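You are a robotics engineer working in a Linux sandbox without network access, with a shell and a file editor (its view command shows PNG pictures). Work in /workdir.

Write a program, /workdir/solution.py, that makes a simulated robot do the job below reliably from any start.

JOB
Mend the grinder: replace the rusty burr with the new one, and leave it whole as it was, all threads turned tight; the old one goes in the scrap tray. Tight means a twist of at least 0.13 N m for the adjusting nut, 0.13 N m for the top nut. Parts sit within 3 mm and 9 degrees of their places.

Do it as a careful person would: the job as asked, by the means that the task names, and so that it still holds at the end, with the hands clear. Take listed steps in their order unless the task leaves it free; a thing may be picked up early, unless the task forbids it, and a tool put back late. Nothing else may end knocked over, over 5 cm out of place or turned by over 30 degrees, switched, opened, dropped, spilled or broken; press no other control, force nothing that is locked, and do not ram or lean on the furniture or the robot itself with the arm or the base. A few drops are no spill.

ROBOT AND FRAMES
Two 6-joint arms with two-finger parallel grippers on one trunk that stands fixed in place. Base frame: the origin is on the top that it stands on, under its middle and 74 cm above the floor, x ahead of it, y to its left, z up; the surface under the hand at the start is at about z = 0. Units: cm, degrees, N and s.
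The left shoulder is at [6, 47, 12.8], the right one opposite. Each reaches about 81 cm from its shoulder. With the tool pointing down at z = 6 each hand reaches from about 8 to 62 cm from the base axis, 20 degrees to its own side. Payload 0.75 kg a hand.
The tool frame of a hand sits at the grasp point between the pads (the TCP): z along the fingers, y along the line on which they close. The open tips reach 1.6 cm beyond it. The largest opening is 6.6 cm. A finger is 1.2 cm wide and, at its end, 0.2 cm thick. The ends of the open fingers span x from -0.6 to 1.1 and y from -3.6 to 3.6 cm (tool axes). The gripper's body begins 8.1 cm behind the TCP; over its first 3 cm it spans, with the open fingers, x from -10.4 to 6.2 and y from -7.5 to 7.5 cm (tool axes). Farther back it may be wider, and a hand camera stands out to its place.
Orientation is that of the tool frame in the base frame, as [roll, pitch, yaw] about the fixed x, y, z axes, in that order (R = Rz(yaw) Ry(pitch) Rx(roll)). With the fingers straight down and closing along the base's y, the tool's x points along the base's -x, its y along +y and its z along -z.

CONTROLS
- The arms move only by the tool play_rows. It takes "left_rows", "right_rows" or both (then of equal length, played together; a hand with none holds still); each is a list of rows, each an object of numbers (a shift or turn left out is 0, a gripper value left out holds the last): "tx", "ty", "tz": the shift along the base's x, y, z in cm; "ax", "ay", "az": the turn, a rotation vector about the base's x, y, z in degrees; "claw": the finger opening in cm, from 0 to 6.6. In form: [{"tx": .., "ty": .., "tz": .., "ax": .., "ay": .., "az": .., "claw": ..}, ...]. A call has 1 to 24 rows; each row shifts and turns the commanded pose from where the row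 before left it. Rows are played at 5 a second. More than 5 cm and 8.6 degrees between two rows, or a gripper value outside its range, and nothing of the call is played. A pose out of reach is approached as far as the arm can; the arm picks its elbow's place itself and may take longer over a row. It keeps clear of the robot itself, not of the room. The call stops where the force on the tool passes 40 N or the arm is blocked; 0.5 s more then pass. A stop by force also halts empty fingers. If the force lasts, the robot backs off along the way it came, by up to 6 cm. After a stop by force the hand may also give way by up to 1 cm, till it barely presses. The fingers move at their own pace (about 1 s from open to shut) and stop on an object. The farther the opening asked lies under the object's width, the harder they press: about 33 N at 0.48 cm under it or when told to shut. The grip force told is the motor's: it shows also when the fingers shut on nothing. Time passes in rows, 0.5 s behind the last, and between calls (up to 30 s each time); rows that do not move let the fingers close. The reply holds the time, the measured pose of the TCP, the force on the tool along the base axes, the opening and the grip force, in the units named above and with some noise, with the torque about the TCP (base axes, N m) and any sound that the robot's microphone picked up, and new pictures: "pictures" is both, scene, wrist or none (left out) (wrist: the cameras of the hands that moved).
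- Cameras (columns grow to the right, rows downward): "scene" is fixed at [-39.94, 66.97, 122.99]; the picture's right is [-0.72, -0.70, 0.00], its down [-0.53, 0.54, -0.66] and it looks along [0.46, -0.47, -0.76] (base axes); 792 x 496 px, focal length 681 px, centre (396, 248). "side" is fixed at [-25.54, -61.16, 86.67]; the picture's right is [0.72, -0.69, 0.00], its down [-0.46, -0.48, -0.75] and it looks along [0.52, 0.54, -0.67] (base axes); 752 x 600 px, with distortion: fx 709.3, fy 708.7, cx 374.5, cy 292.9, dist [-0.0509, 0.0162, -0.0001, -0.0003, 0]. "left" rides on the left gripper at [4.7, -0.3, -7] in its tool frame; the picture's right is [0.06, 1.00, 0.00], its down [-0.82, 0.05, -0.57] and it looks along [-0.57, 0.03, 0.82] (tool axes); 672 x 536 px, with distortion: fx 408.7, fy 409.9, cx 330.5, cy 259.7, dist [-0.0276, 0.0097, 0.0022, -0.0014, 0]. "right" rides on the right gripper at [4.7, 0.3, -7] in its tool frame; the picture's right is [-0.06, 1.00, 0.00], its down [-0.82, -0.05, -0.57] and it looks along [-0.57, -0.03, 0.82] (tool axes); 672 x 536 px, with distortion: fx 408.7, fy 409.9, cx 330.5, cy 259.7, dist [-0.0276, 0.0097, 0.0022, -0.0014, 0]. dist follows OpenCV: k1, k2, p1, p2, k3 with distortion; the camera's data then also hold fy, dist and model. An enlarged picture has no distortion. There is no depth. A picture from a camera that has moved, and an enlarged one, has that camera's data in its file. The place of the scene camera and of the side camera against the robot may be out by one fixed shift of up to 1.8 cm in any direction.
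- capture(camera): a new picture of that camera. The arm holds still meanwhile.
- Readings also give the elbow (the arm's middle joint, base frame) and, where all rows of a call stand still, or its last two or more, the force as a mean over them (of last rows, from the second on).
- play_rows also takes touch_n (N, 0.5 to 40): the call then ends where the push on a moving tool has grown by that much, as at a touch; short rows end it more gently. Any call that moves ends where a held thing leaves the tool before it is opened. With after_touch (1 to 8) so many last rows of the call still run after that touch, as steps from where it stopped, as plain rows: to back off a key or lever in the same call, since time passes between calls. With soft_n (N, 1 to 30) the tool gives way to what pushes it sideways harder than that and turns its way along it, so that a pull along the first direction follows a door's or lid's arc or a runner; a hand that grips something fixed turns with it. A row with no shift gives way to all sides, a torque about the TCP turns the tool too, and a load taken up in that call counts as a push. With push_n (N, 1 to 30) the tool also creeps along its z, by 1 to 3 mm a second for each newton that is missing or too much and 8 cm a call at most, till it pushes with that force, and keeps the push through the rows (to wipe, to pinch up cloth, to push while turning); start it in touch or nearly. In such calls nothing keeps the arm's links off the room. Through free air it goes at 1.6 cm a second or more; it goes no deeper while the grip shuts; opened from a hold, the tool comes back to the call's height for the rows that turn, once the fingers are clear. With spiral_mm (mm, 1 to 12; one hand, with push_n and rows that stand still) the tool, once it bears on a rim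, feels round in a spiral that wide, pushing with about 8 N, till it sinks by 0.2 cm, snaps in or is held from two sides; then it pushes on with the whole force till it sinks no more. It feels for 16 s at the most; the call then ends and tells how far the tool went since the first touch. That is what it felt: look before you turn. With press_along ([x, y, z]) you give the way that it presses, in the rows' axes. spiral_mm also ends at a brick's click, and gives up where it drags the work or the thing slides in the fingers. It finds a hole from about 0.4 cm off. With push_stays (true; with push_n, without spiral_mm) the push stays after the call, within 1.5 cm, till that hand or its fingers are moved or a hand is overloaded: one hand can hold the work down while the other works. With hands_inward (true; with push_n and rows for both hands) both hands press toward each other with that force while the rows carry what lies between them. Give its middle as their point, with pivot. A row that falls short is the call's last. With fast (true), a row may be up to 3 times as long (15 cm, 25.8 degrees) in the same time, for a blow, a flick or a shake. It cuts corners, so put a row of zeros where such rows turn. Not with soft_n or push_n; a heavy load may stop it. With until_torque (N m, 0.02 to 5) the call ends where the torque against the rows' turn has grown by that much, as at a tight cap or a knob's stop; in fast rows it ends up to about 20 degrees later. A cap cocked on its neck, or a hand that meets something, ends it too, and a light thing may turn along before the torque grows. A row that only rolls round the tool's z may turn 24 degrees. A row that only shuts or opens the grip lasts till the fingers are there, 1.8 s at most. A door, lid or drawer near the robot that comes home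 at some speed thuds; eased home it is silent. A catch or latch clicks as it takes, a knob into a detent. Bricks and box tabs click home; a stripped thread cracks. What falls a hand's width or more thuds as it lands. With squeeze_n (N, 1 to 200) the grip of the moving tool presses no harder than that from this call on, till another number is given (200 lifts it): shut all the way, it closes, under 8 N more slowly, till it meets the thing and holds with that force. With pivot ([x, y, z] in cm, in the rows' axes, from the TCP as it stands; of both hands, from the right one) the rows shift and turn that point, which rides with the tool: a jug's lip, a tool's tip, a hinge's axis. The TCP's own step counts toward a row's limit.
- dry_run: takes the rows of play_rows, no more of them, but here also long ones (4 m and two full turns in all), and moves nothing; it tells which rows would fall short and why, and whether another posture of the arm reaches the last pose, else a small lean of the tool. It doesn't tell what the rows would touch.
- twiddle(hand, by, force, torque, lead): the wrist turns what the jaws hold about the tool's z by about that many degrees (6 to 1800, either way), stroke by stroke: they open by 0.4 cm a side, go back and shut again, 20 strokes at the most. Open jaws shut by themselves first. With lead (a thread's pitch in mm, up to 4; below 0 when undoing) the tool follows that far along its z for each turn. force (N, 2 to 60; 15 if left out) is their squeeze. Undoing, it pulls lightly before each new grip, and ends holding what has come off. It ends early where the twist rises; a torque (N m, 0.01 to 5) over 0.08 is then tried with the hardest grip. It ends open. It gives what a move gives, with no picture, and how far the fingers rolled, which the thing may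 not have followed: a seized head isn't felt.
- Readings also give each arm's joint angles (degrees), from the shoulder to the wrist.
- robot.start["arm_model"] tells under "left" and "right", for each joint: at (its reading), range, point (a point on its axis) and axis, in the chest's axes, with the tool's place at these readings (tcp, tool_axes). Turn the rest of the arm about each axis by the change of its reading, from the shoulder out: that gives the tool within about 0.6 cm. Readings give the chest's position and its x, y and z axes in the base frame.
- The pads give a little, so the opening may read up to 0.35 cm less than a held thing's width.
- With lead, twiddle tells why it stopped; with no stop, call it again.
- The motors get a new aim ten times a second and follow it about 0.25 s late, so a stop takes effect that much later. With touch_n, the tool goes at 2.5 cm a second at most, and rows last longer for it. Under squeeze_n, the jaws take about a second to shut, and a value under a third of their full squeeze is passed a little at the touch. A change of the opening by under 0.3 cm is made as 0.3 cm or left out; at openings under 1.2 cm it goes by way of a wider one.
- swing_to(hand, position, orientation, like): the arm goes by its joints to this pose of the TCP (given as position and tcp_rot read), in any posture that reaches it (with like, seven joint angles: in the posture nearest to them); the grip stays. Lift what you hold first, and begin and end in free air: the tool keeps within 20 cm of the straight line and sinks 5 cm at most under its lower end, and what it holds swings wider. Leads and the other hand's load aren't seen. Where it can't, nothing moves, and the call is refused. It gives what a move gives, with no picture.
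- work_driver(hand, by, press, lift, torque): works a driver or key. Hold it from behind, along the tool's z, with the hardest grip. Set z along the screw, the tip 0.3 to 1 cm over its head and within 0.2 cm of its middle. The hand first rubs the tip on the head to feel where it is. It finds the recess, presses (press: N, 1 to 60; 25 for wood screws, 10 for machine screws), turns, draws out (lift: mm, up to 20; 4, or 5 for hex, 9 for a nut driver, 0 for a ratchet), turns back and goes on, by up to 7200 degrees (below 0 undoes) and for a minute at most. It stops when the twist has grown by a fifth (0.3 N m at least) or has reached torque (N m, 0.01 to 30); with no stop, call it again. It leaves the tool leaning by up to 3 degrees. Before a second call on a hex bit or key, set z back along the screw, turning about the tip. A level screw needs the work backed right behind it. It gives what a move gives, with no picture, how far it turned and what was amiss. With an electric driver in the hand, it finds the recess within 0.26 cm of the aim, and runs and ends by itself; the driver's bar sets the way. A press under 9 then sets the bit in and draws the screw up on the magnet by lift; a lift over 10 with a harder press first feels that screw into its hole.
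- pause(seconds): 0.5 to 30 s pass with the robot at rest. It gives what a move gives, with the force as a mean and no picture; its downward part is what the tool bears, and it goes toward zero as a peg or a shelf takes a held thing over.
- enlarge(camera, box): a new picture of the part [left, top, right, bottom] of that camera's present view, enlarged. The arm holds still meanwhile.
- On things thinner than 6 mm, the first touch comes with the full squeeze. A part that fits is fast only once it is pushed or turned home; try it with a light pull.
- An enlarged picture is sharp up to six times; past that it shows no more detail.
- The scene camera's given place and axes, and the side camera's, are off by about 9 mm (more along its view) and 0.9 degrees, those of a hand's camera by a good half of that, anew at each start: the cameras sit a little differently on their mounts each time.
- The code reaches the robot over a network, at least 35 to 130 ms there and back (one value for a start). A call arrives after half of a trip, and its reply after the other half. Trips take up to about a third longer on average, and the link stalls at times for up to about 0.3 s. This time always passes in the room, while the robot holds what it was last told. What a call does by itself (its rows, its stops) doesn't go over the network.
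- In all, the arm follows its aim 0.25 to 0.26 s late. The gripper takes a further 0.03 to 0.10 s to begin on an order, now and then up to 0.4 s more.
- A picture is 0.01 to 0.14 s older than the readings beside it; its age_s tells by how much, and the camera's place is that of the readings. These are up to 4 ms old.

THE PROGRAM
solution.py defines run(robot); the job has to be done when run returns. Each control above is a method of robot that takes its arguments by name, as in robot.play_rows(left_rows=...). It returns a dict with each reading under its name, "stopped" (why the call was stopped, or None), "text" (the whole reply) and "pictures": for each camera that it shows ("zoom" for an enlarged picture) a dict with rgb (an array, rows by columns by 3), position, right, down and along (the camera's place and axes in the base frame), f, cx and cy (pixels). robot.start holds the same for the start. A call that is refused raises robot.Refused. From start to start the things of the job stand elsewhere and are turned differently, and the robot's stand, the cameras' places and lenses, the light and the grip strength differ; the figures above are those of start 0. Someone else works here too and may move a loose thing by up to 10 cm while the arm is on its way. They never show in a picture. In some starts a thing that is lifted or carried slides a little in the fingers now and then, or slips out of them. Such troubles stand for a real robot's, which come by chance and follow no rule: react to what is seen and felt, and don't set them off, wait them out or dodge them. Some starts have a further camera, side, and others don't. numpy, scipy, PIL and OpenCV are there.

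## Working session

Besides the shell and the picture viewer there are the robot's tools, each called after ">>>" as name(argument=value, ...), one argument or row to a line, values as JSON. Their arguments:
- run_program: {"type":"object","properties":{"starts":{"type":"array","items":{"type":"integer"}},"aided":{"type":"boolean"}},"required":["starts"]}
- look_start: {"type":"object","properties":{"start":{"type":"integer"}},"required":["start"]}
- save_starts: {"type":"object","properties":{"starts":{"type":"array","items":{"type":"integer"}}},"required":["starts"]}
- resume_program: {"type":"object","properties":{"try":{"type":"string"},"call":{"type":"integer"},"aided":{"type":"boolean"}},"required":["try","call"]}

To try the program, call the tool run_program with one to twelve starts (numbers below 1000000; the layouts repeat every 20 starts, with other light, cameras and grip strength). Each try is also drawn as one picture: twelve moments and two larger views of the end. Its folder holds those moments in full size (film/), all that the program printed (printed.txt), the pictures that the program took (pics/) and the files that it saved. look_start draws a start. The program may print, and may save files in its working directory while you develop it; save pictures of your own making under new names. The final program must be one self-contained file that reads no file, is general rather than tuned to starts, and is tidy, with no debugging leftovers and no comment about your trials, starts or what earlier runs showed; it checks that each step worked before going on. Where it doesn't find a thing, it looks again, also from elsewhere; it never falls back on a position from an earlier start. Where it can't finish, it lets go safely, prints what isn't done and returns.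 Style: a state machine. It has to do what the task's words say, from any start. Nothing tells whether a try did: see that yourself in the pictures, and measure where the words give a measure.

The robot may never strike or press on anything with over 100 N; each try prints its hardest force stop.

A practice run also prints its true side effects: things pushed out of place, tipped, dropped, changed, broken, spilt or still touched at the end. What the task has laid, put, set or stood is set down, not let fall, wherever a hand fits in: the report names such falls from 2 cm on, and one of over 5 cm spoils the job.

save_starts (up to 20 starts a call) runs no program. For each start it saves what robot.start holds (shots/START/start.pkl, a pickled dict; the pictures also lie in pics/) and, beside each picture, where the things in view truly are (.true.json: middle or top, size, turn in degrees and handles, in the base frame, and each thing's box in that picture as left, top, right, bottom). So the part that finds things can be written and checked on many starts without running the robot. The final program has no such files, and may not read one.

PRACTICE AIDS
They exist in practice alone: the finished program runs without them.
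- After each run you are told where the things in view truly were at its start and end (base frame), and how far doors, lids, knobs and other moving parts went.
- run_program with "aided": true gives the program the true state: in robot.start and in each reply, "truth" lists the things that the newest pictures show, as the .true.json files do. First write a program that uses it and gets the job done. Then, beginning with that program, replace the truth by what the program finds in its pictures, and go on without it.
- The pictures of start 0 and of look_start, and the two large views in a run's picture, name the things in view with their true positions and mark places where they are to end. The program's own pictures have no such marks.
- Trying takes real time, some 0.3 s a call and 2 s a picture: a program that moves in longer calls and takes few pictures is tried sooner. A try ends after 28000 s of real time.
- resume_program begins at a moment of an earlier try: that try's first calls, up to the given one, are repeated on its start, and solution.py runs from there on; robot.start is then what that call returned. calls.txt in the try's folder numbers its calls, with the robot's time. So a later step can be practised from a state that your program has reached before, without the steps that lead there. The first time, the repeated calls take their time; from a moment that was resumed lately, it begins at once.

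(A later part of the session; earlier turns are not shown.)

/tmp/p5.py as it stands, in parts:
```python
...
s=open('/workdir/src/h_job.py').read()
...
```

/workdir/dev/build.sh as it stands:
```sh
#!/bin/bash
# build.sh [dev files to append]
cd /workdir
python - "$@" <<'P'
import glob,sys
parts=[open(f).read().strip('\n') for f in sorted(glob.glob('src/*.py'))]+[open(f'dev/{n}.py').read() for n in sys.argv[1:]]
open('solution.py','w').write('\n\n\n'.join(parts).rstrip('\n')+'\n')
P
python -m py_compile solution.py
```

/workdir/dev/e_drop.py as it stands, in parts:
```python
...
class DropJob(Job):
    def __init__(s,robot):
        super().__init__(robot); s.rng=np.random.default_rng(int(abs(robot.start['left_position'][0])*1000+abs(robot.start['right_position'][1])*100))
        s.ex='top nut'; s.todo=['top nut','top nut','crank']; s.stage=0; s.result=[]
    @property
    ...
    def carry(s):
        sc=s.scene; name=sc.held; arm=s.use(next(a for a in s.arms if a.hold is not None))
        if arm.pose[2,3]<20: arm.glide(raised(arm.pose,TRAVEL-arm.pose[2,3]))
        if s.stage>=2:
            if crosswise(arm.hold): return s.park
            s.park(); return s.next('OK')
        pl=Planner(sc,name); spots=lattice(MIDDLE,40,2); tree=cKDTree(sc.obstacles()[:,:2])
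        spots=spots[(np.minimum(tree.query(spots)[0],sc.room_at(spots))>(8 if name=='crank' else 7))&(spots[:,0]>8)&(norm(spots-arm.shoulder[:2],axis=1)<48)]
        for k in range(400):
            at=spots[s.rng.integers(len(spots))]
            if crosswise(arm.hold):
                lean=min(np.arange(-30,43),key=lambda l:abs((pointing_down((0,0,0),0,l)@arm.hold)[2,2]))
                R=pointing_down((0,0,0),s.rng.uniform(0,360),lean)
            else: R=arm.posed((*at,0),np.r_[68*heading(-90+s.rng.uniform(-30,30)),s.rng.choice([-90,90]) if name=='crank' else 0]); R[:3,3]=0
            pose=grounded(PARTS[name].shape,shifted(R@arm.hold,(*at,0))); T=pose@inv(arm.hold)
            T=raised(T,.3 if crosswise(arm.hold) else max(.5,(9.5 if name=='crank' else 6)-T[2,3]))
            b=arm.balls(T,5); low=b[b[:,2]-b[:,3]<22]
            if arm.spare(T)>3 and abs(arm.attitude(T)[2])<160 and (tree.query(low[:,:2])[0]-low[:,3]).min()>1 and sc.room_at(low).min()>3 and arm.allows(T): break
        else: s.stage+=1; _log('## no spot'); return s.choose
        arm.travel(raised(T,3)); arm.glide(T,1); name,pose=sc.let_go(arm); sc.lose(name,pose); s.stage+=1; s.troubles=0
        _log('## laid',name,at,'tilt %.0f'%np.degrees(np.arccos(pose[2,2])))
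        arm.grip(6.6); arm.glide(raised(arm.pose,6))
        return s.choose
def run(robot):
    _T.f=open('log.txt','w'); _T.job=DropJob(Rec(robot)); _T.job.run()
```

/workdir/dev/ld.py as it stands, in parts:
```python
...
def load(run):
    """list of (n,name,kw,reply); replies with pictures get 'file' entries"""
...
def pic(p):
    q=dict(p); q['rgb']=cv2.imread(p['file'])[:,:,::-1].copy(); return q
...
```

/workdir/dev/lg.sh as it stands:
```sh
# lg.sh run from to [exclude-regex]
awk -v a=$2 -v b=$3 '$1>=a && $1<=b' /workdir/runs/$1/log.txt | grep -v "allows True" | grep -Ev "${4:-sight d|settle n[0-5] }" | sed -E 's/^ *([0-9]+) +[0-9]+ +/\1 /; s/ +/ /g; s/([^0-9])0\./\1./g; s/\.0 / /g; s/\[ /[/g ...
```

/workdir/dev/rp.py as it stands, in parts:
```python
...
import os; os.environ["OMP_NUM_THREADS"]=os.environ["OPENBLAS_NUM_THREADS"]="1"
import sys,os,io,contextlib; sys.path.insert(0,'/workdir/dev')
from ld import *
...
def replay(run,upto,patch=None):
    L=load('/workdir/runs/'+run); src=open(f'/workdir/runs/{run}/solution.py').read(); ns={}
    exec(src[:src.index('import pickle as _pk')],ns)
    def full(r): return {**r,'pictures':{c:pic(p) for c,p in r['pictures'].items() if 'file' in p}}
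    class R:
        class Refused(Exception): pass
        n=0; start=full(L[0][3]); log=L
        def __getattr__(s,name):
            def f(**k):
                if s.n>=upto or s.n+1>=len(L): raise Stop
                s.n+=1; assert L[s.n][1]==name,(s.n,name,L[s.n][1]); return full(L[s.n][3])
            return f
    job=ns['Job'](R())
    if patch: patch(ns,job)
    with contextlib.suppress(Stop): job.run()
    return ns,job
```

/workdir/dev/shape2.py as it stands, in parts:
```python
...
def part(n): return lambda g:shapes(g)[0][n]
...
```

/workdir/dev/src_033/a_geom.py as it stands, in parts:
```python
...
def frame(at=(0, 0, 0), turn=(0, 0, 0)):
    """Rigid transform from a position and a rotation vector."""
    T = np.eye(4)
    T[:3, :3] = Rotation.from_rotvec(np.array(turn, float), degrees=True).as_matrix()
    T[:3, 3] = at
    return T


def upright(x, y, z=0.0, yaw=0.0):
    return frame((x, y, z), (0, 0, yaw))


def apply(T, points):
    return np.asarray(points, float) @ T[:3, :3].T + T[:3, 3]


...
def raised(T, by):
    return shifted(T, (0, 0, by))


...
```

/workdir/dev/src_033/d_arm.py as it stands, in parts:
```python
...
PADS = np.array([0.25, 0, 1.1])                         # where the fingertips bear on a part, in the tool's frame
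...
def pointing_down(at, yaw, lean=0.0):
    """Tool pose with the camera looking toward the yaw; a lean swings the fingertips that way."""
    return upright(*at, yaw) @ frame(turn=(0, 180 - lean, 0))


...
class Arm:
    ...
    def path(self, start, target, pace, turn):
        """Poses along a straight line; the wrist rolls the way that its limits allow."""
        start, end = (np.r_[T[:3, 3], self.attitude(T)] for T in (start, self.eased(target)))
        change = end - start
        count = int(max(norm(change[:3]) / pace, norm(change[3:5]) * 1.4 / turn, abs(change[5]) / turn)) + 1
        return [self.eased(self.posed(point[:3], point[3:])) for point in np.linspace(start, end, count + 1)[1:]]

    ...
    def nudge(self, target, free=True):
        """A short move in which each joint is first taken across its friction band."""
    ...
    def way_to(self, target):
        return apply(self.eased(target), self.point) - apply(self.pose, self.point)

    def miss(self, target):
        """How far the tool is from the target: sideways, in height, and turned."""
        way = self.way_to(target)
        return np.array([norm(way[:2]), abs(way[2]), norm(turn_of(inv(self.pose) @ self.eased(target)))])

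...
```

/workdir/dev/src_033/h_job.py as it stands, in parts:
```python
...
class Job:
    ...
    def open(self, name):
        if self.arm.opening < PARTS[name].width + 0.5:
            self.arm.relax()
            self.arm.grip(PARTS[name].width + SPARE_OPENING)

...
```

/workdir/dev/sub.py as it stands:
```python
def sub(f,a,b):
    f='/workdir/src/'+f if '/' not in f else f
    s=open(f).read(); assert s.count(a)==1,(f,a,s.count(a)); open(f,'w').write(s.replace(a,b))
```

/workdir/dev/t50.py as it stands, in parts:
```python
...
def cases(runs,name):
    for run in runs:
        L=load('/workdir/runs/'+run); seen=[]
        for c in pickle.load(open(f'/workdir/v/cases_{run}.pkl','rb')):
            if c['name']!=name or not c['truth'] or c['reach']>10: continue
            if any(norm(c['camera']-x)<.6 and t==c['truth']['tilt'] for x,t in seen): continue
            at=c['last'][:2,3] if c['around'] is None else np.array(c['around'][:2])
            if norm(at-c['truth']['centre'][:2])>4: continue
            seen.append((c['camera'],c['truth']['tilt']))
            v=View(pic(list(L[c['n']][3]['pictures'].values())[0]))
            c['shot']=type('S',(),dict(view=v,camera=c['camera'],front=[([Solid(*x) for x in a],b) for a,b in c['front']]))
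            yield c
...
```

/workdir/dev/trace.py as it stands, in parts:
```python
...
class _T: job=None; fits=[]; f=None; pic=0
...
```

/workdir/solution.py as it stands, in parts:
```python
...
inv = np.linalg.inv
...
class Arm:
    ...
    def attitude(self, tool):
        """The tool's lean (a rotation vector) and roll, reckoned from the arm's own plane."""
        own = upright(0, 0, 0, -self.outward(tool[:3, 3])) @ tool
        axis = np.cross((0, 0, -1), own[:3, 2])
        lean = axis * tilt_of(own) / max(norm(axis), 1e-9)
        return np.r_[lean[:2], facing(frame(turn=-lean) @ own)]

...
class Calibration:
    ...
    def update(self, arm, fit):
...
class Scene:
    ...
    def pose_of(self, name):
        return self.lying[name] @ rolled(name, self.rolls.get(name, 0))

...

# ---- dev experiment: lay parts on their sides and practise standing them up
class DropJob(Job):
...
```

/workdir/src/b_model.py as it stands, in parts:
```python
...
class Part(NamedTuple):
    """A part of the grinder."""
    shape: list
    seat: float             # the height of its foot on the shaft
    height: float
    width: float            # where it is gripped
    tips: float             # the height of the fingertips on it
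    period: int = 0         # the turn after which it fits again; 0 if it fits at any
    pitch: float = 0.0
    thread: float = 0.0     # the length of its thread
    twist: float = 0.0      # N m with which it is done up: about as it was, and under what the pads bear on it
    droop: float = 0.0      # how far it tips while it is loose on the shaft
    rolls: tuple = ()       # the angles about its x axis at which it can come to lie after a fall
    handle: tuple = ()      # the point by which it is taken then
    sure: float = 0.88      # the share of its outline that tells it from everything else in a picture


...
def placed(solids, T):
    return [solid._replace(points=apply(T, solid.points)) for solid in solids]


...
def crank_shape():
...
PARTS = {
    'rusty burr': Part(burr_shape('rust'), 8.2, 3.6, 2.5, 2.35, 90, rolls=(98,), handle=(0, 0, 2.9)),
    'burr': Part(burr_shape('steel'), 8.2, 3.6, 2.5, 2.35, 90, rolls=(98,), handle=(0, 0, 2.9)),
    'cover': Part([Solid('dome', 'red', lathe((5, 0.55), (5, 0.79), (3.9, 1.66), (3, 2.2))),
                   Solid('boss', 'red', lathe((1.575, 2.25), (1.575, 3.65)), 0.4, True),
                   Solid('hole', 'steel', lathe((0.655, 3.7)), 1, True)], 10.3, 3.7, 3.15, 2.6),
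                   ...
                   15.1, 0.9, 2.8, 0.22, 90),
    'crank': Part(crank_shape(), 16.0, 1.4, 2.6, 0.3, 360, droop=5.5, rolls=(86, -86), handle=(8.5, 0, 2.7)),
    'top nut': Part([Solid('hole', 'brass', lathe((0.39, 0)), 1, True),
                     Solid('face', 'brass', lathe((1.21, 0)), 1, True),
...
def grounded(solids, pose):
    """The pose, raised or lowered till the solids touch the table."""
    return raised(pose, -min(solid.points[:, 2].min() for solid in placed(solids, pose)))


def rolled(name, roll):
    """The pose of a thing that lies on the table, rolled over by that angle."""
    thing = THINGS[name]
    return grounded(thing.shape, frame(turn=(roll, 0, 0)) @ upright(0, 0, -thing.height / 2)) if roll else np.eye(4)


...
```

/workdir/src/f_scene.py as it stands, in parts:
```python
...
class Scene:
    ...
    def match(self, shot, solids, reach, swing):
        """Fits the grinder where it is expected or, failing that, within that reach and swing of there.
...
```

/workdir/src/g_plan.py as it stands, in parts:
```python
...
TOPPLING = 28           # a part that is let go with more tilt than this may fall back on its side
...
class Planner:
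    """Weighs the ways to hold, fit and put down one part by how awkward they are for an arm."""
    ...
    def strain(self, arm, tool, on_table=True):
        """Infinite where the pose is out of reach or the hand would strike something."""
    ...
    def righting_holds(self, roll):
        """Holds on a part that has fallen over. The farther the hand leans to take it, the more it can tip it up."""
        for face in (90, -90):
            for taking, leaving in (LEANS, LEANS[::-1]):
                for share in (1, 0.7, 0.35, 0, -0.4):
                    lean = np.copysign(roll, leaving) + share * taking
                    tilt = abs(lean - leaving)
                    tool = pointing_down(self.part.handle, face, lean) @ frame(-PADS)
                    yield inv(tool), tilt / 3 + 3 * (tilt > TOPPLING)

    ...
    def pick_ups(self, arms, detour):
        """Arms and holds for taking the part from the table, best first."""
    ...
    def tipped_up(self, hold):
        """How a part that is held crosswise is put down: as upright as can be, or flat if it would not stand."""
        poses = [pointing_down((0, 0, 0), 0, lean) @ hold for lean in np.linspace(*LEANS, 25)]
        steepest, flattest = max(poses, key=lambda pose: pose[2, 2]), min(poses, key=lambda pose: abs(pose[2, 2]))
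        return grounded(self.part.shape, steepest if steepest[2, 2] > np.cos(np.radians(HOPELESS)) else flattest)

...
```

```bash
cd /workdir; sed -n '/def play/,$p' src/d_arm.py
```

```text
    def play(self, postures, free=True, **options):
        """Aims the joints at these angles in turn, over and above their sag, which moves in free air reveal."""
        start, rows = self.q, self.rows(postures)
        self.aim = postures[-1] + self.sag
        for first in range(0, len(rows), 24):
            reply = self.note(self.robot.play_rows(**{self.side + '_rows': rows[first:first + 24]}, **options))
            if reply['stopped'] or 'out of reach' in reply['text']:
                raise Trouble(f'the {self.side} arm did not get through ({reply["stopped"] or "out of reach"})')
        if free:
            moved = self.q - start
            slack = np.where(np.abs(moved) > 2 * BAND, 0.5 * (self.slack + BAND * np.sign(moved)), self.slack)
            self.sag = np.clip(self.aim - self.q - slack, -2, 2)
            self.aim = self.q + slack + self.sag

    def anchor(self):
        """Gives the arm its present pose as an outright command, so that its aim is known exactly."""
        self.sag = np.zeros(6)
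        self.aim = self.q
        angles = Rotation.from_matrix(self.read[:3, :3]).as_euler('xyz', degrees=True)
        with suppress(self.robot.Refused):
            self.note(self.robot.swing_to(hand=self.side, position=self.read[:3, 3].tolist(),
                                          orientation=angles.tolist(), like=self.reply[self.side + '_joint angles']))

    def path(self, start, target, pace, turn):
        """Poses along a straight line; the wrist rolls the way that its limits allow."""
        start, end = (np.r_[T[:3, 3], self.attitude(T)] for T in (start, self.eased(target)))
        change = end - start
        count = int(max(norm(change[:3]) / pace, norm(change[3:5]) * 1.4 / turn, abs(change[5]) / turn)) + 1
        return [self.eased(self.posed(point[:3], point[3:])) for point in np.linspace(start, end, count + 1)[1:]]

    def route(self, target):
        """Up to the travelling height, across, and down to the target."""
        here = self.pose
        if norm((here - target)[:2, 3]) < 1 and abs(wrap(facing(here) - facing(target))) < 15:
            return [target]
        height = max(TRAVEL, here[2, 3], target[2, 3])
        return [raised(T, height - T[2, 3]) for T in (here, target) if T[2, 3] < height - 1] + [target]

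    def allows(self, target):
        """Whether the robot would let the hand travel to the target."""
        poses = [self.pose]
        for corner in self.route(target):
            poses += self.path(poses[-1], corner, 25, 60)
        steps = [np.r_[(b - a)[:3, 3], turn_of(b @ inv(a))] for a, b in zip(poses, poses[1:])]
        return 'fall short' not in self.robot.dry_run(**{self.side + '_rows': [row_of(s) for s in steps]})['text']

    def glide(self, target, pace=3.0):
        """A straight move of that many cm a row."""
        q, slack, postures = self.q + self.offsets, self.slack, []
        for pose in self.path(self.pose, target, pace, 7):
            following = self.solve(pose, q)
            slack = np.clip(slack + 5 * (following - q), -BAND, BAND)
            q = following
            postures.append(q - self.offsets + slack)
        self.play(postures)

    def travel(self, target):
        for corner in self.route(target):
            self.glide(corner)

    def nudge(self, target, free=True):
        """A short move in which each joint is first taken across its friction band."""
        now, target = self.q + self.offsets, self.eased(target)
        goal = self.solve(target, now)
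        goal[3:] = np.where(np.abs(goal - now) < LEAVE, now, goal)[3:]
        step = self.solve(target, goal, slice(0, 3)) - now
        moving = np.abs(step) > np.minimum(LEAVE, 0.05)
        self.play([self.q + np.where(moving, BAND * np.sign(step), 0.5 * self.slack) + moving * step], free)

    def way_to(self, target):
        return apply(self.eased(target), self.point) - apply(self.pose, self.point)

    def miss(self, target):
        """How far the tool is from the target: sideways, in height, and turned."""
        way = self.way_to(target)
        return np.array([norm(way[:2]), abs(way[2]), norm(turn_of(inv(self.pose) @ self.eased(target)))])

    def settle(self, target, sideways, height=0.15):
        """Nudges the tool to the target, asking a little less with every try."""
        for attempt in range(14):
            if np.all(self.miss(target) < np.array([sideways, height, 0.9]) * (1 + max(0, attempt - 5) / 6)):
                return
            self.nudge(target)
        if np.any(self.miss(target) > (0.3 + sideways, 0.3 + height, 3)):
            raise Trouble(f'the {self.side} hand does not come to its place')

    def creep(self, target, step, firm=np.inf):
        """Up or down in short steps, steering against drift. False where the push on the tool grows that firm."""
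        rise = self.way_to(target)[2]
        pushes, steer = [0.0], np.zeros(2)
        for left in np.linspace(rise, 0, int(abs(rise) / step) + 2)[1:]:
            self.nudge(shifted(target, (*steer, -left)), free=False)
            steer = np.clip(steer + 0.5 * self.way_to(raised(target, -left))[:2], -0.35, 0.35)
            push = -np.sign(rise) * self.force[2]
            if push > max(np.median(pushes), 0) + firm:
                return False
            pushes.append(push)
        return True

    def relax(self):
        """Stops pushing on whatever the tool touches."""
        self.play([self.q], free=False)

    def spin(self, by, sink=0.0, **options):
        """Turns the hand anticlockwise about its axis while the other joints rest, or sink by so many cm."""
        q = self.solve(raised(self.pose, -sink), self.q + self.offsets) - self.offsets
        roll = np.eye(6)[5] * self.handed * (by + BAND[5] * np.sign(by))
        self.play([q + roll * t for t in np.linspace(0, 1, int(abs(by) / 23) + 2)], free=False, **options)

    def spin_on(self, by):
        """Turns the hand a little farther and leaves the aim of the other joints as it is."""
        self.play([self.aim - self.sag + np.eye(6)[5] * self.handed * by], free=False)

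    def steady_twist(self):
        """The mean of several readings of the twist."""
        twists = [self.twist]
        for _ in range(3):
            self.note(self.robot.pause(seconds=0.5))
            twists.append(self.twist)
        return np.mean(twists)

    def grip(self, opening):
        self.note(self.robot.play_rows(**{self.side + '_rows': [{'claw': float(min(opening, 6.6))}]}))

    def grips(self, width):
        return abs(self.opening + 0.1 - width) < 0.3 and self.reply[self.side + '_grip_force'] > 8

    def look(self, box=None):
        if box is None:
            return View(self.robot.capture(camera=self.side)['pictures'][self.side])
        return View(self.robot.enlarge(camera=self.side, box=box)['pictures']['zoom'])

    def hand(self):
        """The fingers as a body in the hand's camera."""
        return fingers(self.opening), inv(self.mount)
```

```bash
cd /workdir; cat > dev/t51.py <<'E'
import sys,glob,re; sys.path.insert(0,'dev')
from ld import *
allv=[]
for d in sorted(glob.glob('runs/03[124]_*')+glob.glob('runs/029_*')):
    try: L=load('/workdir/'+d)
    except Exception as e: continue
    st='';v=[]
    for line in open(d+'/log.txt'):
        if '==' in line: st=line.split('==')[1].strip()
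        m=re.match(r'\s*(\d+)\s+\d+\s+settle n(\d+) miss (.*)',line)
        if m and int(m[2]):
            n,k=int(m[1]),int(m[2]); side='left' if 'left_rows' in L[n][2] else 'right'
            F=[L[i][3][side+'_wrist_force'][2] for i in range(n-k+1,n+1) if side+'_wrist_force' in L[i][3]]
            v.append(max(F))
            if max(F)>8: print(' ',d[5:],n,st,np.round(F).astype(int),m[3])
    allv+=v
print(len(allv),np.percentile(allv,[50,90,99,99.7]))
E
python dev/t51.py
```

```text
  029_start408 1303 pick_up top nut [9] [0.08 0.   0.8 ] 
  031_start607 1247 pick_up top nut [ 5  8 12 11 16 12] [0.09 0.09 0.88] 
  032_start704 1000 pick_up collar [10  0  0  0 -2 -2 -1 -2 -1  0] [0.12 0.03 0.58] 
  034_start805 241 pick_up top nut [ 6 13 17 23 28 29 27 23 29 32 36 39  0] [0.19 0.23 0.74] 
2500 [1.1  2.2  3.4  6.05]
```

```bash
cd /workdir; python - <<'E'
import sys; sys.path.insert(0,'dev')
from sub import sub
sub('d_arm.py',"""        \"\"\"Nudges the tool to the target, asking a little less with every try.\"\"\"
        for attempt in range(14):
            if np.all(self.miss(target) < np.array([sideways, height, 0.9]) * (1 + max(0, attempt - 5) / 6)):
                return
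            self.nudge(target)
""","""        \"\"\"Nudges the tool to the target, asking a little less with every try. It keeps above whatever it meets.\"\"\"
        firm = max(self.force[2], 0) + 6
        for attempt in range(14):
            if np.all(self.miss(target) < np.array([sideways, height, 0.9]) * (1 + max(0, attempt - 5) / 6)):
                return
            self.nudge(target)
            if self.force[2] > firm:
                target = raised(target, max(0, height + 0.05 - self.way_to(target)[2]))
""")
sub('b_model.py',"""    handle: tuple = ()      # the point by which it is taken then
""","""    handle: tuple = ()      # the point by which it is taken then
    slant: float = 0.0      # how steeply its x axis rises when it lies upside down
""")
sub('b_model.py',"""    'crank': Part(crank_shape(), 16.0, 1.4, 2.6, 0.3, 360, droop=5.5, rolls=(86, -86), handle=(8.5, 0, 2.7)),""",
"""    'crank': Part(crank_shape(), 16.0, 1.4, 2.6, 0.3, 360, droop=5.5,
                  rolls=(86, -86, 147, -147), handle=(8.5, 0, 2.7), slant=11.5),""")
sub('b_model.py',"""    return grounded(thing.shape, frame(turn=(roll, 0, 0)) @ upright(0, 0, -thing.height / 2)) if roll else np.eye(4)""",
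"""    turn = frame(turn=(0, -thing.slant * (abs(roll) > 120), 0)) @ frame(turn=(roll, 0, 0))
    return grounded(thing.shape, turn @ upright(0, 0, -thing.height / 2)) if roll else np.eye(4)""")
E
(printf "034_start811\n034_start803\n" | xargs -P2 -n1 python dev/harv2.py > v/harv.txt 2>&1 &) ; python - <<'E'
import glob
for f in sorted(glob.glob('/workdir/src/*.py')): exec(open(f).read())
for r in (147,-147):
    P=rolled('crank',r); print({s.name:round(s.points[:,2].min(),2) for s in placed(PARTS['crank'].shape,P)},apply(P,PARTS['crank'].handle))
E
sleep 420; cat v/harv.txt
```

```text
{'arm': np.float64(2.76), 'hub': np.float64(0.0), 'hole': np.float64(0.42), 'stem': np.float64(1.65), 'knob': np.float64(0.09)} [ 8.66376803 -1.08927807  1.36686198]
{'arm': np.float64(2.76), 'hub': np.float64(0.0), 'hole': np.float64(0.42), 'stem': np.float64(1.65), 'knob': np.float64(0.09)} [8.66376803 1.08927807 1.36686198]
Trouble: the top nut has moved.
Trouble: the left arm did not get through (stopped in row 6 (left hand): the held thing left the tool; the commanded pose is now the measured one).
Trouble: the top nut is not where it was.
Trouble: the left arm did not get through (out of reach).
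Trouble: (498, 'swing_to', 'play_rows').
Trouble: (499, 'swing_to', 'play_rows').
Trouble: (500, 'swing_to', 'play_rows').
Trouble: (501, 'swing_to', 'play_rows').
Trouble: (502, 'swing_to', 'play_rows').
Trouble: (503, 'swing_to', 'play_rows').
Trouble: (504, 'swing_to', 'play_rows').
Trouble: (505, 'swing_to', 'play_rows').
Trouble: (506, 'swing_to', 'play_rows').
Trouble: (507, 'swing_to', 'play_rows').
Trouble: (508, 'swing_to', 'play_rows').
Trouble: (509, 'swing_to', 'play_rows').
Trouble: (510, 'swing_to', 'play_rows').
Trouble: (511, 'swing_to', 'play_rows').
Trouble: (512, 'swing_to', 'play_rows').
Trouble: (513, 'swing_to', 'play_rows').
Trouble: (514, 'swing_to', 'play_rows').
Trouble: (515, 'swing_to', 'play_rows').
Trouble: (516, 'swing_to', 'play_rows').
Trouble: (517, 'swing_to', 'play_rows').
Not done: the burr is not on the grinder; the top nut is not on the grinder; the top nut is not tight; the rusty burr is not seen in the tray.
034_start803 36
```

```bash
cd /workdir; for i in $(seq 50); do grep -q 034_start811 v/harv.txt && break; sleep 10; done; tail -3 v/harv.txt; sed -i 's/or c\[.reach.\]>10: continue/or c["reach"]>11.5: continue/; s/\[:2\])>4: continue/[:2])>6: continue/' dev/t50.py; timeout 70 python dev/t50.py crank 034_start811 | cut -c1-130
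```

```text
Trouble: the crank is nowhere to be seen.
[('top nut', 'OK'), ('top nut', 'FAILED'), ('crank', 'FAILED')]
034_start811 62
```

```bash
cd /workdir; time timeout 500 python -u dev/t50.py crank 034_start811 | cut -c1-130
```

```text
811 413 T 145 -> -147    h41 f890 0 0.32/158 z0.1 | 86 0.65/23 z2.7 | 147 0.95/146 z0.9
811 419 T 145 -> -147    h38 f832 0 0.43/30 z0.1 | 86 0.56/32 z2.7 | 147 0.91/139 z0.9
811 425 T 145 -> -147    h38 f777 0 0.26/76 z-0.0 | 86 0.32/72 z-0.0 | 147 0.91/152 z0.9
811 430 T 145 -> -147    h41 f993 0 0.35/137 z0.1 | 86 0.27/130 z2.7 | 147 0.95/133 z0.9
811 436 T 145 -> -147    h38 f881 0 0.41/78 z-0.0 | 86 0.60/30 z-0.0 | 147 0.91/138 z0.8
811 441 T 145 -> -147    h38 f802 0 0.40/60 z-0.0 | 86 0.39/59 z2.7 | 147 0.91/140 z0.9
811 454 T 145 -> None XX h38 f782 0 0.67/30 z0.0 | 86 0.53/32 z0.1 | 147 0.76/25 z0.0
811 459 T 145 -> -147    h41 f980 0 0.40/65 z0.0 | 86 0.44/75 z2.6 | 147 0.95/123 z0.8
811 470 T 145 -> -147    h38 f1177 0 0.34/119 z-0.0 | 86 0.45/77 z2.6 | 147 0.95/108 z0.8
1 of 9
real	1m45.896s
user	1m44.033s
sys	0m0.206s
```

```bash
cd /workdir; python - <<'E'
s=open('dev/e_drop.py').read()
s=s.replace("s.ex='top nut'; s.todo=['top nut','top nut','crank']","s.ex='crank'; s.todo=['crank']*4")
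s=s.replace("if s.stage>=2:","if s.stage>=1:")
open('dev/e_drop.py','w').write(s)
E
bash dev/build.sh rec trace e_drop
```

```text
(no output)
```

>>> run_program(
  starts=[818,802,803,805,811,816],
  aided=true,
)

```text
start 818: the program ran to its end; ended at 504 s after 328 calls; force stops 0; side effects: none; picture: runs/035_start818/film.png
truly, at the start (base frame, cm): grinder middle [30.6, 5.4, 9.3], turned -104.0 degrees; burr middle [9.9, -9.3, 1.8], turned 111.0 degrees; hopper cover middle [30.8, 5.3, 12.2], turned -104.0 degrees; locking collar middle [30.8, 5.3, 15.5], turned -104.0 degrees; grinder crank middle [29.8, 1.2, 17.9], turned -104.0 degrees; adjusting nut middle [30.8, 5.3, 14.6], turned -104.0 degrees; top nut middle [30.8, 5.3, 18.4], turned -104.0 degrees; boxmill scrap top [23.6, -13.8, 0.4], turned -1.0 degrees; scrap tray middle [23.6, -13.8, 1.1], turned -1.0 degrees; leaflet middle [54.9, 37.3, 13.3], turned -93.0 degrees
truly, at the end (base frame, cm): grinder middle [30.6, 5.4, 9.3], turned -103.0 degrees; burr middle [9.9, -9.3, 1.8], turned 111.0 degrees; hopper cover middle [30.9, 5.4, 12.2], turned -103.0 degrees; locking collar middle [30.9, 5.4, 15.6], turned -103.0 degrees; grinder crank middle [15.6, 9.7, 1.3], turned -16.0 degrees; adjusting nut middle [30.9, 5.4, 14.6], turned -103.0 degrees; top nut middle [36.1, 28.0, 1.3], turned 68.0 degrees; boxmill scrap top [23.6, -13.8, 0.4], turned -1.0 degrees; scrap tray middle [23.6, -13.8, 1.1], turned -1.0 degrees; leaflet middle [54.9, 37.3, 13.3], turned -93.0 degrees
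Trouble: the left arm did not get through (stopped in row 6 (left hand): the held thing left the tool; the commanded pose is now the measured one).
Trouble: no hand can get at the crank.
Trouble: no hand can get at the crank.
Trouble: no hand can get at the crank.
Trouble: no hand can get at the crank.
Trouble: no hand can get at the crank.
Trouble: no hand can get at the crank.
Trouble: no hand can get at the crank.
Trouble: no hand can get at the crank.
Trouble: no hand can get at the crank.
[('crank', 'FAILED')]

start 802: the program ran to its end; ended at 888 s after 637 calls; force stops 0; side effects: none; picture: runs/035_start802/film.png
truly, at the start (base frame, cm): grinder middle [30.6, 10.3, 9.3], turned -103.0 degrees; burr middle [20.3, -1.6, 1.8], turned -170.0 degrees; hopper cover middle [30.9, 10.2, 12.2], turned -103.0 degrees; locking collar middle [30.9, 10.2, 15.5], turned -103.0 degrees; grinder crank middle [30.0, 6.1, 17.9], turned -103.0 degrees; adjusting nut middle [30.9, 10.2, 14.6], turned -103.0 degrees; top nut middle [30.9, 10.2, 18.4], turned -103.0 degrees; boxmill scrap top [33.5, -12.2, 0.4], turned -135.0 degrees; scrap tray middle [33.5, -12.2, 1.1], turned -135.0 degrees; leaflet middle [58.4, 19.9, 13.3], turned -96.0 degrees
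truly, at the end (base frame, cm): grinder middle [30.6, 10.3, 9.3], turned -103.0 degrees; burr middle [20.3, -1.6, 1.8], turned -170.0 degrees; hopper cover middle [30.9, 10.2, 12.2], turned -103.0 degrees; locking collar middle [30.9, 10.3, 15.6], turned -103.0 degrees; grinder crank middle [6.9, 17.0, 2.0], turned -135.0 degrees; adjusting nut middle [30.9, 10.2, 14.6], turned -103.0 degrees; top nut middle [13.1, 9.9, 1.0], turned 128.0 degrees; boxmill scrap top [33.5, -12.2, 0.4], turned -135.0 degrees; scrap tray middle [33.5, -12.2, 1.1], turned -135.0 degrees
Trouble: the left arm did not get through (out of reach).
Trouble: the left arm did not get through (out of reach).
[('crank', 'OK'), ('crank', 'OK'), ('crank', 'OK'), ('crank', 'OK'), ('crank', 'OK')]

start 803: the program ran to its end; ended at 1267 s after 904 calls; force stops 0; side effects: none; picture: runs/035_start803/film.png
truly, at the start (base frame, cm): grinder middle [27.2, 11.2, 9.3], turned -105.0 degrees; burr middle [12.9, -10.0, 1.8], turned -121.0 degrees; hopper cover middle [27.5, 11.1, 12.2], turned -105.0 degrees; locking collar middle [27.5, 11.1, 15.5], turned -105.0 degrees; grinder crank middle [26.4, 7.0, 17.9], turned -105.0 degrees; adjusting nut middle [27.5, 11.1, 14.6], turned -105.0 degrees; top nut middle [27.5, 11.1, 18.4], turned -105.0 degrees; boxmill scrap top [30.6, -9.0, 0.4], turned -120.0 degrees; leaflet middle [53.7, 23.5, 13.3], turned -108.0 degrees; scrap tray middle [30.6, -9.0, 1.1], turned -120.0 degrees
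truly, at the end (base frame, cm): grinder middle [27.4, 11.3, 9.3], turned -103.0 degrees; burr middle [12.9, -10.0, 1.8], turned -121.0 degrees; hopper cover middle [27.6, 11.3, 12.2], turned -103.0 degrees; locking collar middle [27.6, 11.3, 15.6], turned -103.0 degrees; grinder crank middle [32.7, 29.7, 2.0], turned -1.0 degrees; adjusting nut middle [27.6, 11.3, 14.6], turned -103.0 degrees; top nut middle [29.7, 41.0, 1.0], turned -71.0 degrees; boxmill scrap top [30.6, -9.0, 0.4], turned -120.0 degrees; leaflet middle [53.7, 23.5, 13.3], turned -108.0 degrees; scrap tray middle [30.6, -9.0, 1.1], turned -120.0 degrees
Trouble: the crank is not where it was.
Trouble: the left arm did not get through (stopped in row 4 (left hand): the held thing left the tool; the commanded pose is now the measured one).
Trouble: the crank has moved.
Trouble: no hand can get at the crank.
Trouble: the crank has moved.
Trouble: no hand can get at the crank.
[('crank', 'OK'), ('crank', 'OK'), ('crank', 'OK'), ('crank', 'OK'), ('crank', 'OK')]

start 805: the program ran to its end; ended at 420 s after 355 calls; force stops 0; side effects: none; picture: runs/035_start805/film.png
truly, at the start (base frame, cm): grinder middle [21.6, 11.5, 9.3], turned -104.0 degrees; burr middle [17.2, -12.3, 1.8], turned 40.0 degrees; hopper cover middle [21.9, 11.5, 12.2], turned -104.0 degrees; locking collar middle [21.9, 11.5, 15.5], turned -104.0 degrees; grinder crank middle [20.9, 7.4, 17.9], turned -104.0 degrees; adjusting nut middle [21.9, 11.5, 14.6], turned -104.0 degrees; top nut middle [21.9, 11.5, 18.4], turned -104.0 degrees; boxmill scrap top [27.9, -11.3, 0.4], turned -88.0 degrees; leaflet middle [52.0, 25.3, 13.3], turned -98.0 degrees
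truly, at the end (base frame, cm): grinder middle [21.6, 11.5, 9.3], turned -104.0 degrees; burr middle [17.2, -12.3, 1.8], turned 40.0 degrees; hopper cover middle [21.9, 11.5, 12.2], turned -104.0 degrees; locking collar middle [21.9, 11.5, 15.6], turned -104.0 degrees; grinder crank middle [4.8, 14.8, 2.0], turned -135.0 degrees; adjusting nut middle [21.9, 11.5, 14.6], turned -104.0 degrees; top nut middle [4.6, 27.4, 1.3], turned 8.0 degrees; boxmill scrap top [27.9, -11.3, 0.4], turned -88.0 degrees; scrap tray middle [27.9, -11.3, 1.1], turned -88.0 degrees; leaflet middle [52.0, 25.3, 13.3], turned -98.0 degrees
[('crank', 'OK'), ('crank', 'OK'), ('crank', 'OK'), ('crank', 'OK'), ('crank', 'OK')]

start 811: the program ran to its end; ended at 577 s after 444 calls; force stops 0; side effects: none; picture: runs/035_start811/film.png
truly, at the start (base frame, cm): grinder middle [24.7, 8.1, 9.3], turned -119.0 degrees; burr middle [9.6, -7.2, 1.8], turned 134.0 degrees; hopper cover middle [24.9, 8.0, 12.2], turned -119.0 degrees; locking collar middle [24.9, 8.0, 15.5], turned -119.0 degrees; grinder crank middle [22.9, 4.3, 17.9], turned -119.0 degrees; adjusting nut middle [24.9, 8.0, 14.6], turned -119.0 degrees; top nut middle [24.9, 8.0, 18.4], turned -119.0 degrees; boxmill scrap top [30.0, -20.0, 0.4], turned -90.0 degrees; scrap tray middle [30.0, -20.0, 1.1], turned -90.0 degrees
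truly, at the end (base frame, cm): grinder middle [24.7, 8.1, 9.3], turned -119.0 degrees; burr middle [9.6, -7.2, 1.8], turned 134.0 degrees; hopper cover middle [24.9, 8.0, 12.2], turned -119.0 degrees; locking collar middle [24.9, 8.0, 15.6], turned -119.0 degrees; grinder crank middle [39.1, 28.9, 2.0], turned -45.0 degrees; adjusting nut middle [24.9, 8.0, 14.6], turned -119.0 degrees; top nut middle [29.6, 23.5, 1.3], turned -151.0 degrees; boxmill scrap top [30.0, -20.0, 0.4], turned -90.0 degrees; leaflet middle [59.1, 35.5, 13.3], turned -81.0 degrees; scrap tray middle [30.0, -20.0, 1.1], turned -90.0 degrees
[('crank', 'OK'), ('crank', 'OK'), ('crank', 'OK'), ('crank', 'OK'), ('crank', 'OK')]

start 816: the program ran to its end; ended at 890 s after 616 calls; force stops 0; side effects: none; picture: runs/035_start816/film.png
truly, at the start (base frame, cm): grinder middle [17.4, 5.0, 9.3], turned -145.0 degrees; burr middle [14.6, -17.8, 1.8], turned 127.0 degrees; hopper cover middle [17.6, 4.7, 12.2], turned -145.0 degrees; locking collar middle [17.6, 4.7, 15.5], turned -145.0 degrees; grinder crank middle [14.1, 2.3, 17.9], turned -145.0 degrees; adjusting nut middle [17.6, 4.7, 14.6], turned -145.0 degrees; top nut middle [17.6, 4.7, 18.4], turned -145.0 degrees; boxmill scrap top [30.0, -20.0, 0.4], turned -90.0 degrees; scrap tray middle [30.0, -20.0, 1.1], turned -90.0 degrees; leaflet middle [59.3, 26.5, 13.3], turned -89.0 degrees
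truly, at the end (base frame, cm): grinder middle [17.4, 5.0, 9.3], turned -145.0 degrees; burr middle [14.6, -17.8, 1.8], turned 127.0 degrees; hopper cover middle [17.6, 4.7, 12.2], turned -145.0 degrees; locking collar middle [17.6, 4.8, 15.6], turned -145.0 degrees; grinder crank middle [4.9, 16.7, 2.0], turned -135.0 degrees; adjusting nut middle [17.6, 4.7, 14.6], turned -145.0 degrees; top nut middle [18.3, 30.1, 1.0], turned -77.0 degrees; boxmill scrap top [30.0, -20.0, 0.4], turned -90.0 degrees; scrap tray middle [30.0, -20.0, 1.1], turned -90.0 degrees
[('crank', 'OK'), ('crank', 'OK'), ('crank', 'OK'), ('crank', 'OK'), ('crank', 'OK')]
```

```bash
cd /workdir; for s in 818 805 811 802 803 816; do echo == $s; grep -E "##|Trouble" runs/035_start$s/log.txt | sed -E 's/ +/ /g; s/grinder.*//' | cut -c1-90 | head -20 | tr '\n' ';'; echo; done; W=170 bash dev/lg.sh 035_start805 100 150
```

```text
== 818
 213 285 ## laid crank [14. 10.] tilt 71; 220 293 -- pick_up left Trouble('no hand can get at the crank') ; 232 316 -- pick_up left Trouble('no hand can get at the crank') ; 249 356 -- pick_up left Trouble('no hand can get at the crank') ; 261 374 -- pick_up left Trouble('no hand can get at the crank') ; 273 396 -- pick_up left Trouble('no hand can get at the crank') ; 285 420 -- pick_up left Trouble('no hand can get at the crank') ; 297 442 -- pick_up left Trouble('no hand can get at the crank') ; 309 465 -- pick_up left Trouble('no hand can get at the crank') ; 321 488 -- pick_up left Trouble('no hand can get at the crank') ; 328 504 ## FAILED crank T[[15.6, 9.7] z-0.2 y-16.0 t86];
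== 805
 130 204 ## laid top nut [30. 26.] tilt 68; 198 290 ## OK crank T[[4.9, 15.0] z0.0 y-135.0 t0]; 222 308 ## no spot; 238 323 ## OK crank T[[4.9, 14.9] z0.0 y-135.0 t0]; 258 339 ## no spot; 274 354 ## OK crank T[[4.9, 14.8] z0.0 y-135.0 t0]; 298 372 ## no spot; 315 387 ## OK crank T[[5.0, 14.9] z0.0 y-135.0 t0]; 338 404 ## no spot; 355 420 ## OK crank T[[4.8, 14.8] z0.0 y-135.0 t0];
== 811
 142 216 ## laid top nut [32. 20.] tilt 68; 199 284 ## OK crank T[[39.2, 28.9] z0.0 y-45.0 t0]; 218 300 ## no spot; 235 314 ## OK crank T[[39.2, 29.0] z0.0 y-45.0 t0]; 251 328 ## no spot; 268 342 ## OK crank T[[39.2, 28.9] z0.0 y-45.0 t0]; 291 365 ## laid crank [42. 16.] tilt 67; 338 434 ## OK crank T[[39.1, 28.9] z0.0 y-45.0 t0]; 361 455 ## laid crank [42. 20.] tilt 67; 444 577 ## OK crank T[[39.1, 28.9] z0.0 y-45.0 t0];
== 802
 128 183 ## laid top nut [14. 8.] tilt 67; 140 189 -- search left Trouble('the left arm did not get through (out of reach)') ; 145 193 -- take_stock left Trouble('the left arm did not get through (out of reach)') ; 206 257 ## OK crank T[[6.9, 16.8] z0.0 y-135.0 t0]; 228 278 ## laid crank [40. 28.] tilt 67; 311 412 ## OK crank T[[7.0, 16.8] z0.0 y-134.0 t0]; 333 434 ## laid crank [40. 28.] tilt 68; 418 570 ## OK crank T[[6.8, 16.8] z0.0 y-135.0 t0]; 441 592 ## laid crank [40. 30.] tilt 68; 529 736 ## OK crank T[[6.9, 16.9] z0.0 y-135.0 t0]; 553 760 ## laid crank [36. 26.] tilt 68; 637 888 ## OK crank T[[6.9, 17.0] z0.0 y-135.0 t0];
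== 803
 147 218 ## laid top nut [38. 40.] tilt 67; 208 283 ## OK crank T[[32.9, 29.7] z0.0 y-1.0 t0]; 229 306 ## laid crank [10. 10.] tilt 68; 241 330 -- pick_up left Trouble('the crank is not where it was') ; 378 521 ## OK crank T[[32.9, 29.6] z0.0 y-1.0 t0]; 392 534 -- pick_up left Trouble('the left arm did not get through (stopped in row 4 (left; 448 607 ## laid crank [12. 10.] tilt 68; 530 728 ## OK crank T[[32.8, 29.6] z0.0 y-1.0 t0]; 556 760 ## laid crank [12. 10.] tilt 68; 575 796 -- pick_up left Trouble('the crank has moved') ; 604 823 -- pick_up left Trouble('no hand can get at the crank') ; 627 858 -- pick_up left Trouble('the crank has moved') ; 656 885 -- pick_up left Trouble('no hand can get at the crank') ; 798 1126 ## OK crank T[[32.7, 29.7] z0.0 y-1.0 t0]; 818 1148 ## laid crank [36. 32.] tilt 68; 904 1267 ## OK crank T[[32.7, 29.7] z0.0 y-1.0 t0];
== 816
 132 210 ## laid top nut [22. 22.] tilt 69; 185 267 ## OK crank T[[4.9, 16.8] z0.0 y-135.0 t0]; 207 293 ## laid crank [40. 16.] tilt 68; 256 372 ## OK crank T[[5.0, 16.8] z0.0 y-135.0 t0]; 280 394 ## laid crank [40. 40.] tilt 68; 409 590 ## OK crank T[[4.8, 16.6] z0.0 y-135.0 t0]; 433 617 ## laid crank [34. 20.] tilt 68; 512 738 ## OK crank T[[4.8, 16.8] z0.0 y-135.0 t0]; 532 763 ## laid crank [40. 20.] tilt 68; 616 889 ## OK crank T[[4.9, 16.7] z0.0 y-135.0 t0];
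100 gauge top nut 17.89 T[[21.9, 11.5] z17.9 y9 t0] .78/69 .78/69
101 close w2.40 g29 F[-.3 .5 .1] roll -161 
106 gauge top nut 17.99 T[[21.9, 11.5] z18 y-32 t0] .76/68 .76/68
108 close w2.35 g29 F[-1.4 1.2 .2] roll -161 
112 -- unscrew left grinder [21.88 11.47 256.11] T[[21.6, 11.5] z y-104 t0] 
112 == lift_off top nut
115 gauge top nut 17.98 T[[21.9, 11.5] z18 y-72 t0] .75/69 .75/69
118 close w2.35 g29 F[.5 1.1 -.4] roll 7 
120 creep to 18.72 [.07 .06 .17] Fz -3 -3 Fxy [.1 1.1] 
121 rise -.01 T[[21.6, 11.5] z y-104 t0] T[[21.9, 11.4] z18.7 y-73 t0] .92/303
123 creep to 19.52 [.08 .08 .16] Fz -3 -4 Fxy [.5 -.6] 
124 rise - T[[21.6, 11.5] z y-104 t0] T[[21.9, 11.4] z19.5 y-73 t0] .91/296
125 hold d[.01 .01 -.05 .18 .16 -.14] on [.1 .03 19.47] y-0 t.4 T[[21.9, 11.4] z19.5 y-73 t0] .79/47
125 -- lift_off left grinder [21.86 11.43 255.86] T[[21.6, 11.5] z y-104 t0] 
130 ## laid top nut [30. 26.] tilt 68
132 == search crank
137 spot top nut r4 0 roll 0 [31.43 25.67 .] y-98 t d[. . . .] T[[4.6, 27.4] z y8 t90] -
138 spot top nut r4 0 roll 0 [31.43 25.67 .] y-98 t d[. . . .] T[[4.6, 27.4] z y8 t90] -
143 spot top nut r4 0 roll 0 [31.43 25.67 .] y-98 t d[. . . .] T[[4.6, 27.4] z y8 t90] -
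144 spot top nut r4 .8536585365853658 roll 90 [4.41 27.23 -.04] y10 t d[2.28 -26.97 -.04 108.53] T[[4.6, 27.4] z y8 t90] .85/41
144 -- search left grinder [21.86 11.43 255.86] T[[21.6, 11.5] z y-104 t0] 
144 == lift_off crank
```

```bash
cd /workdir; grep -E "spot top nut|lift_off top|== recover|== park" runs/035_start818/log.txt | head -5 | cut -c1-150; for s in 803 816 802; do grep -E "spot crank r11|## " runs/035_start$s/log.txt | sed -E 's/.*roll ([-0-9]+) .* t([0-9]+)\].*/\1:\2/; s/.*## (\w+).*/\1/' | tr '\n' ' '; echo; done; python - <<'E'
import sys; sys.path.insert(0,'dev')
from sub import sub
sub('g_plan.py',"""        for face in (90, -90):
            for taking, leaving""","""        for face in (90, -90, 75, -75, 105, -105):
            for taking, leaving""")
sub('g_plan.py',"yield inv(tool), tilt / 3 + 3 * (tilt > TOPPLING)","yield inv(tool), tilt / 3 + 3 * (tilt > TOPPLING) + 20 * (abs(face) != 90)")
E
cat > dev/t52.py <<'E'
import sys; sys.path.insert(0,'/workdir/dev')
from rp import *
run,upto=sys.argv[1],int(sys.argv[2])
L=load('/workdir/runs/'+run); src=open(f'/workdir/runs/{run}/solution.py').read(); ns={}
exec(src[:src.index('import pickle as _pk')],ns)
ns.update(_log=lambda *a:None,_truth=lambda n:'')
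exec(src[src.index('# ---- dev experiment'):],ns)
def full(r): return {**r,'pictures':{c:pic(p) for c,p in r['pictures'].items() if 'file' in p}}
class R:
    class Refused(Exception): pass
    n=0; start=full(L[0][3])
    def __getattr__(s,name):
        def f(**k):
            if s.n>=upto: raise Stop
            s.n+=1; assert L[s.n][1]==name,(s.n,name,L[s.n][1]); return full(L[s.n][3])
        return f
job=ns['DropJob'](R())
try: job.run()
except Stop: pass
exec(open('/workdir/src/g_plan.py').read(),ns); sc=job.scene; sc.missing.discard('crank')
P=ns['Planner'](sc,'crank'); o=P.pick_ups(job.arms,6); print(sc.rolls,len(o))
for arm,h in o[:6]:
    T=sc.pose_of('crank')@np.linalg.inv(h); print(arm.side,arm.attitude(T).round(),round(P.strain(arm,T),1),P.tipped_up(h)[2,:3].round(2))
E
timeout 500 python dev/t52.py 035_start818 220
```

```text
 133  208 == lift_off top nut
 153  226 == recover top nut
 180  248   spot top nut r4 0.925 roll 90 [36.46 27.94 -0.03] y-112 t0.0 d[-6.8  -0.31 -0.03 -9.57] T[[36.1, 28.0] z-0.2 y68.0 t90] 0.93/40
 220  293 == recover collar
 232  316 == recover collar
laid OK laid 86:88 86:88 86:88 0:0 OK 0:0 laid 86:88 0:0 OK laid 86:88 86:88 -86:88 -86:88 -86:88 -86:88 86:88 86:88 0:0 OK laid -86:87 0:0 OK 
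laid OK laid 0:0 OK laid 86:88 86:88 0:0 OK laid -86:86 0:0 OK laid -86:86 0:0 OK 
laid OK laid 86:88 0:0 OK laid 86:88 0:0 OK laid 0:88 86:88 0:0 OK laid 86:88 0:0 OK 
Trouble: the left arm did not get through (stopped in row 6 (left hand): the held thing left the tool; the commanded pose is now the measured one).
Trouble: no hand can get at the crank.
{'top nut': 90, 'crank': -86} 9
left [ -2. -25. 139.] 9.1 [-0.1  -0.38  0.92]
left [ -8. -32. -42.] 9.0 [-0.12 -0.43  0.89]
left [  5. -17. 140.] 7.6 [-0.14 -0.53  0.83]
left [  3. -21. -40.] 7.3 [-0.17 -0.64  0.75]
left [ 12.  -9. 142.] 7.1 [-0.18 -0.67  0.72]
left [ 12.  -9. -38.] 5.0 [-0.26 -0.97  0.02]
```

```bash
cd /workdir; python - <<'E'
s=open('dev/e_drop.py').read()
s=s.replace("s.todo=['crank']*4","s.todo=['crank']")
s=s.replace("if s.stage>=1:","if name!=s.ex: return s.park\n        if s.stage>=2:")
s=s.replace("abs((pointing_down((0,0,0),0,l)@arm.hold)[2,2]))","abs((pointing_down((0,0,0),0,l)@arm.hold)[2,2]+.84))")
s=s.replace("(8 if name=='crank' else 7)","(7 if name=='crank' else 7)").replace("<48)]","<52)]")
s=s.replace("def run(robot):","""_rh=Planner.righting_holds
def _wrong(s,roll):
    if _T.job.stage!=1: yield from _rh(s,roll); return
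    for face in (90,-90):
        for lean in (np.copysign(roll,1)+40,np.copysign(roll,1)+30,np.copysign(roll,1)+20,-abs(roll)-30,-abs(roll)-15):
            yield inv(pointing_down(s.part.handle,face,lean)@frame(-PADS)),(140-abs(lean))/3
Planner.righting_holds=_wrong
def run(robot):""")
open('dev/e_flip.py','w').write(s)
E
bash dev/build.sh rec trace e_flip
```

```text
(no output)
```

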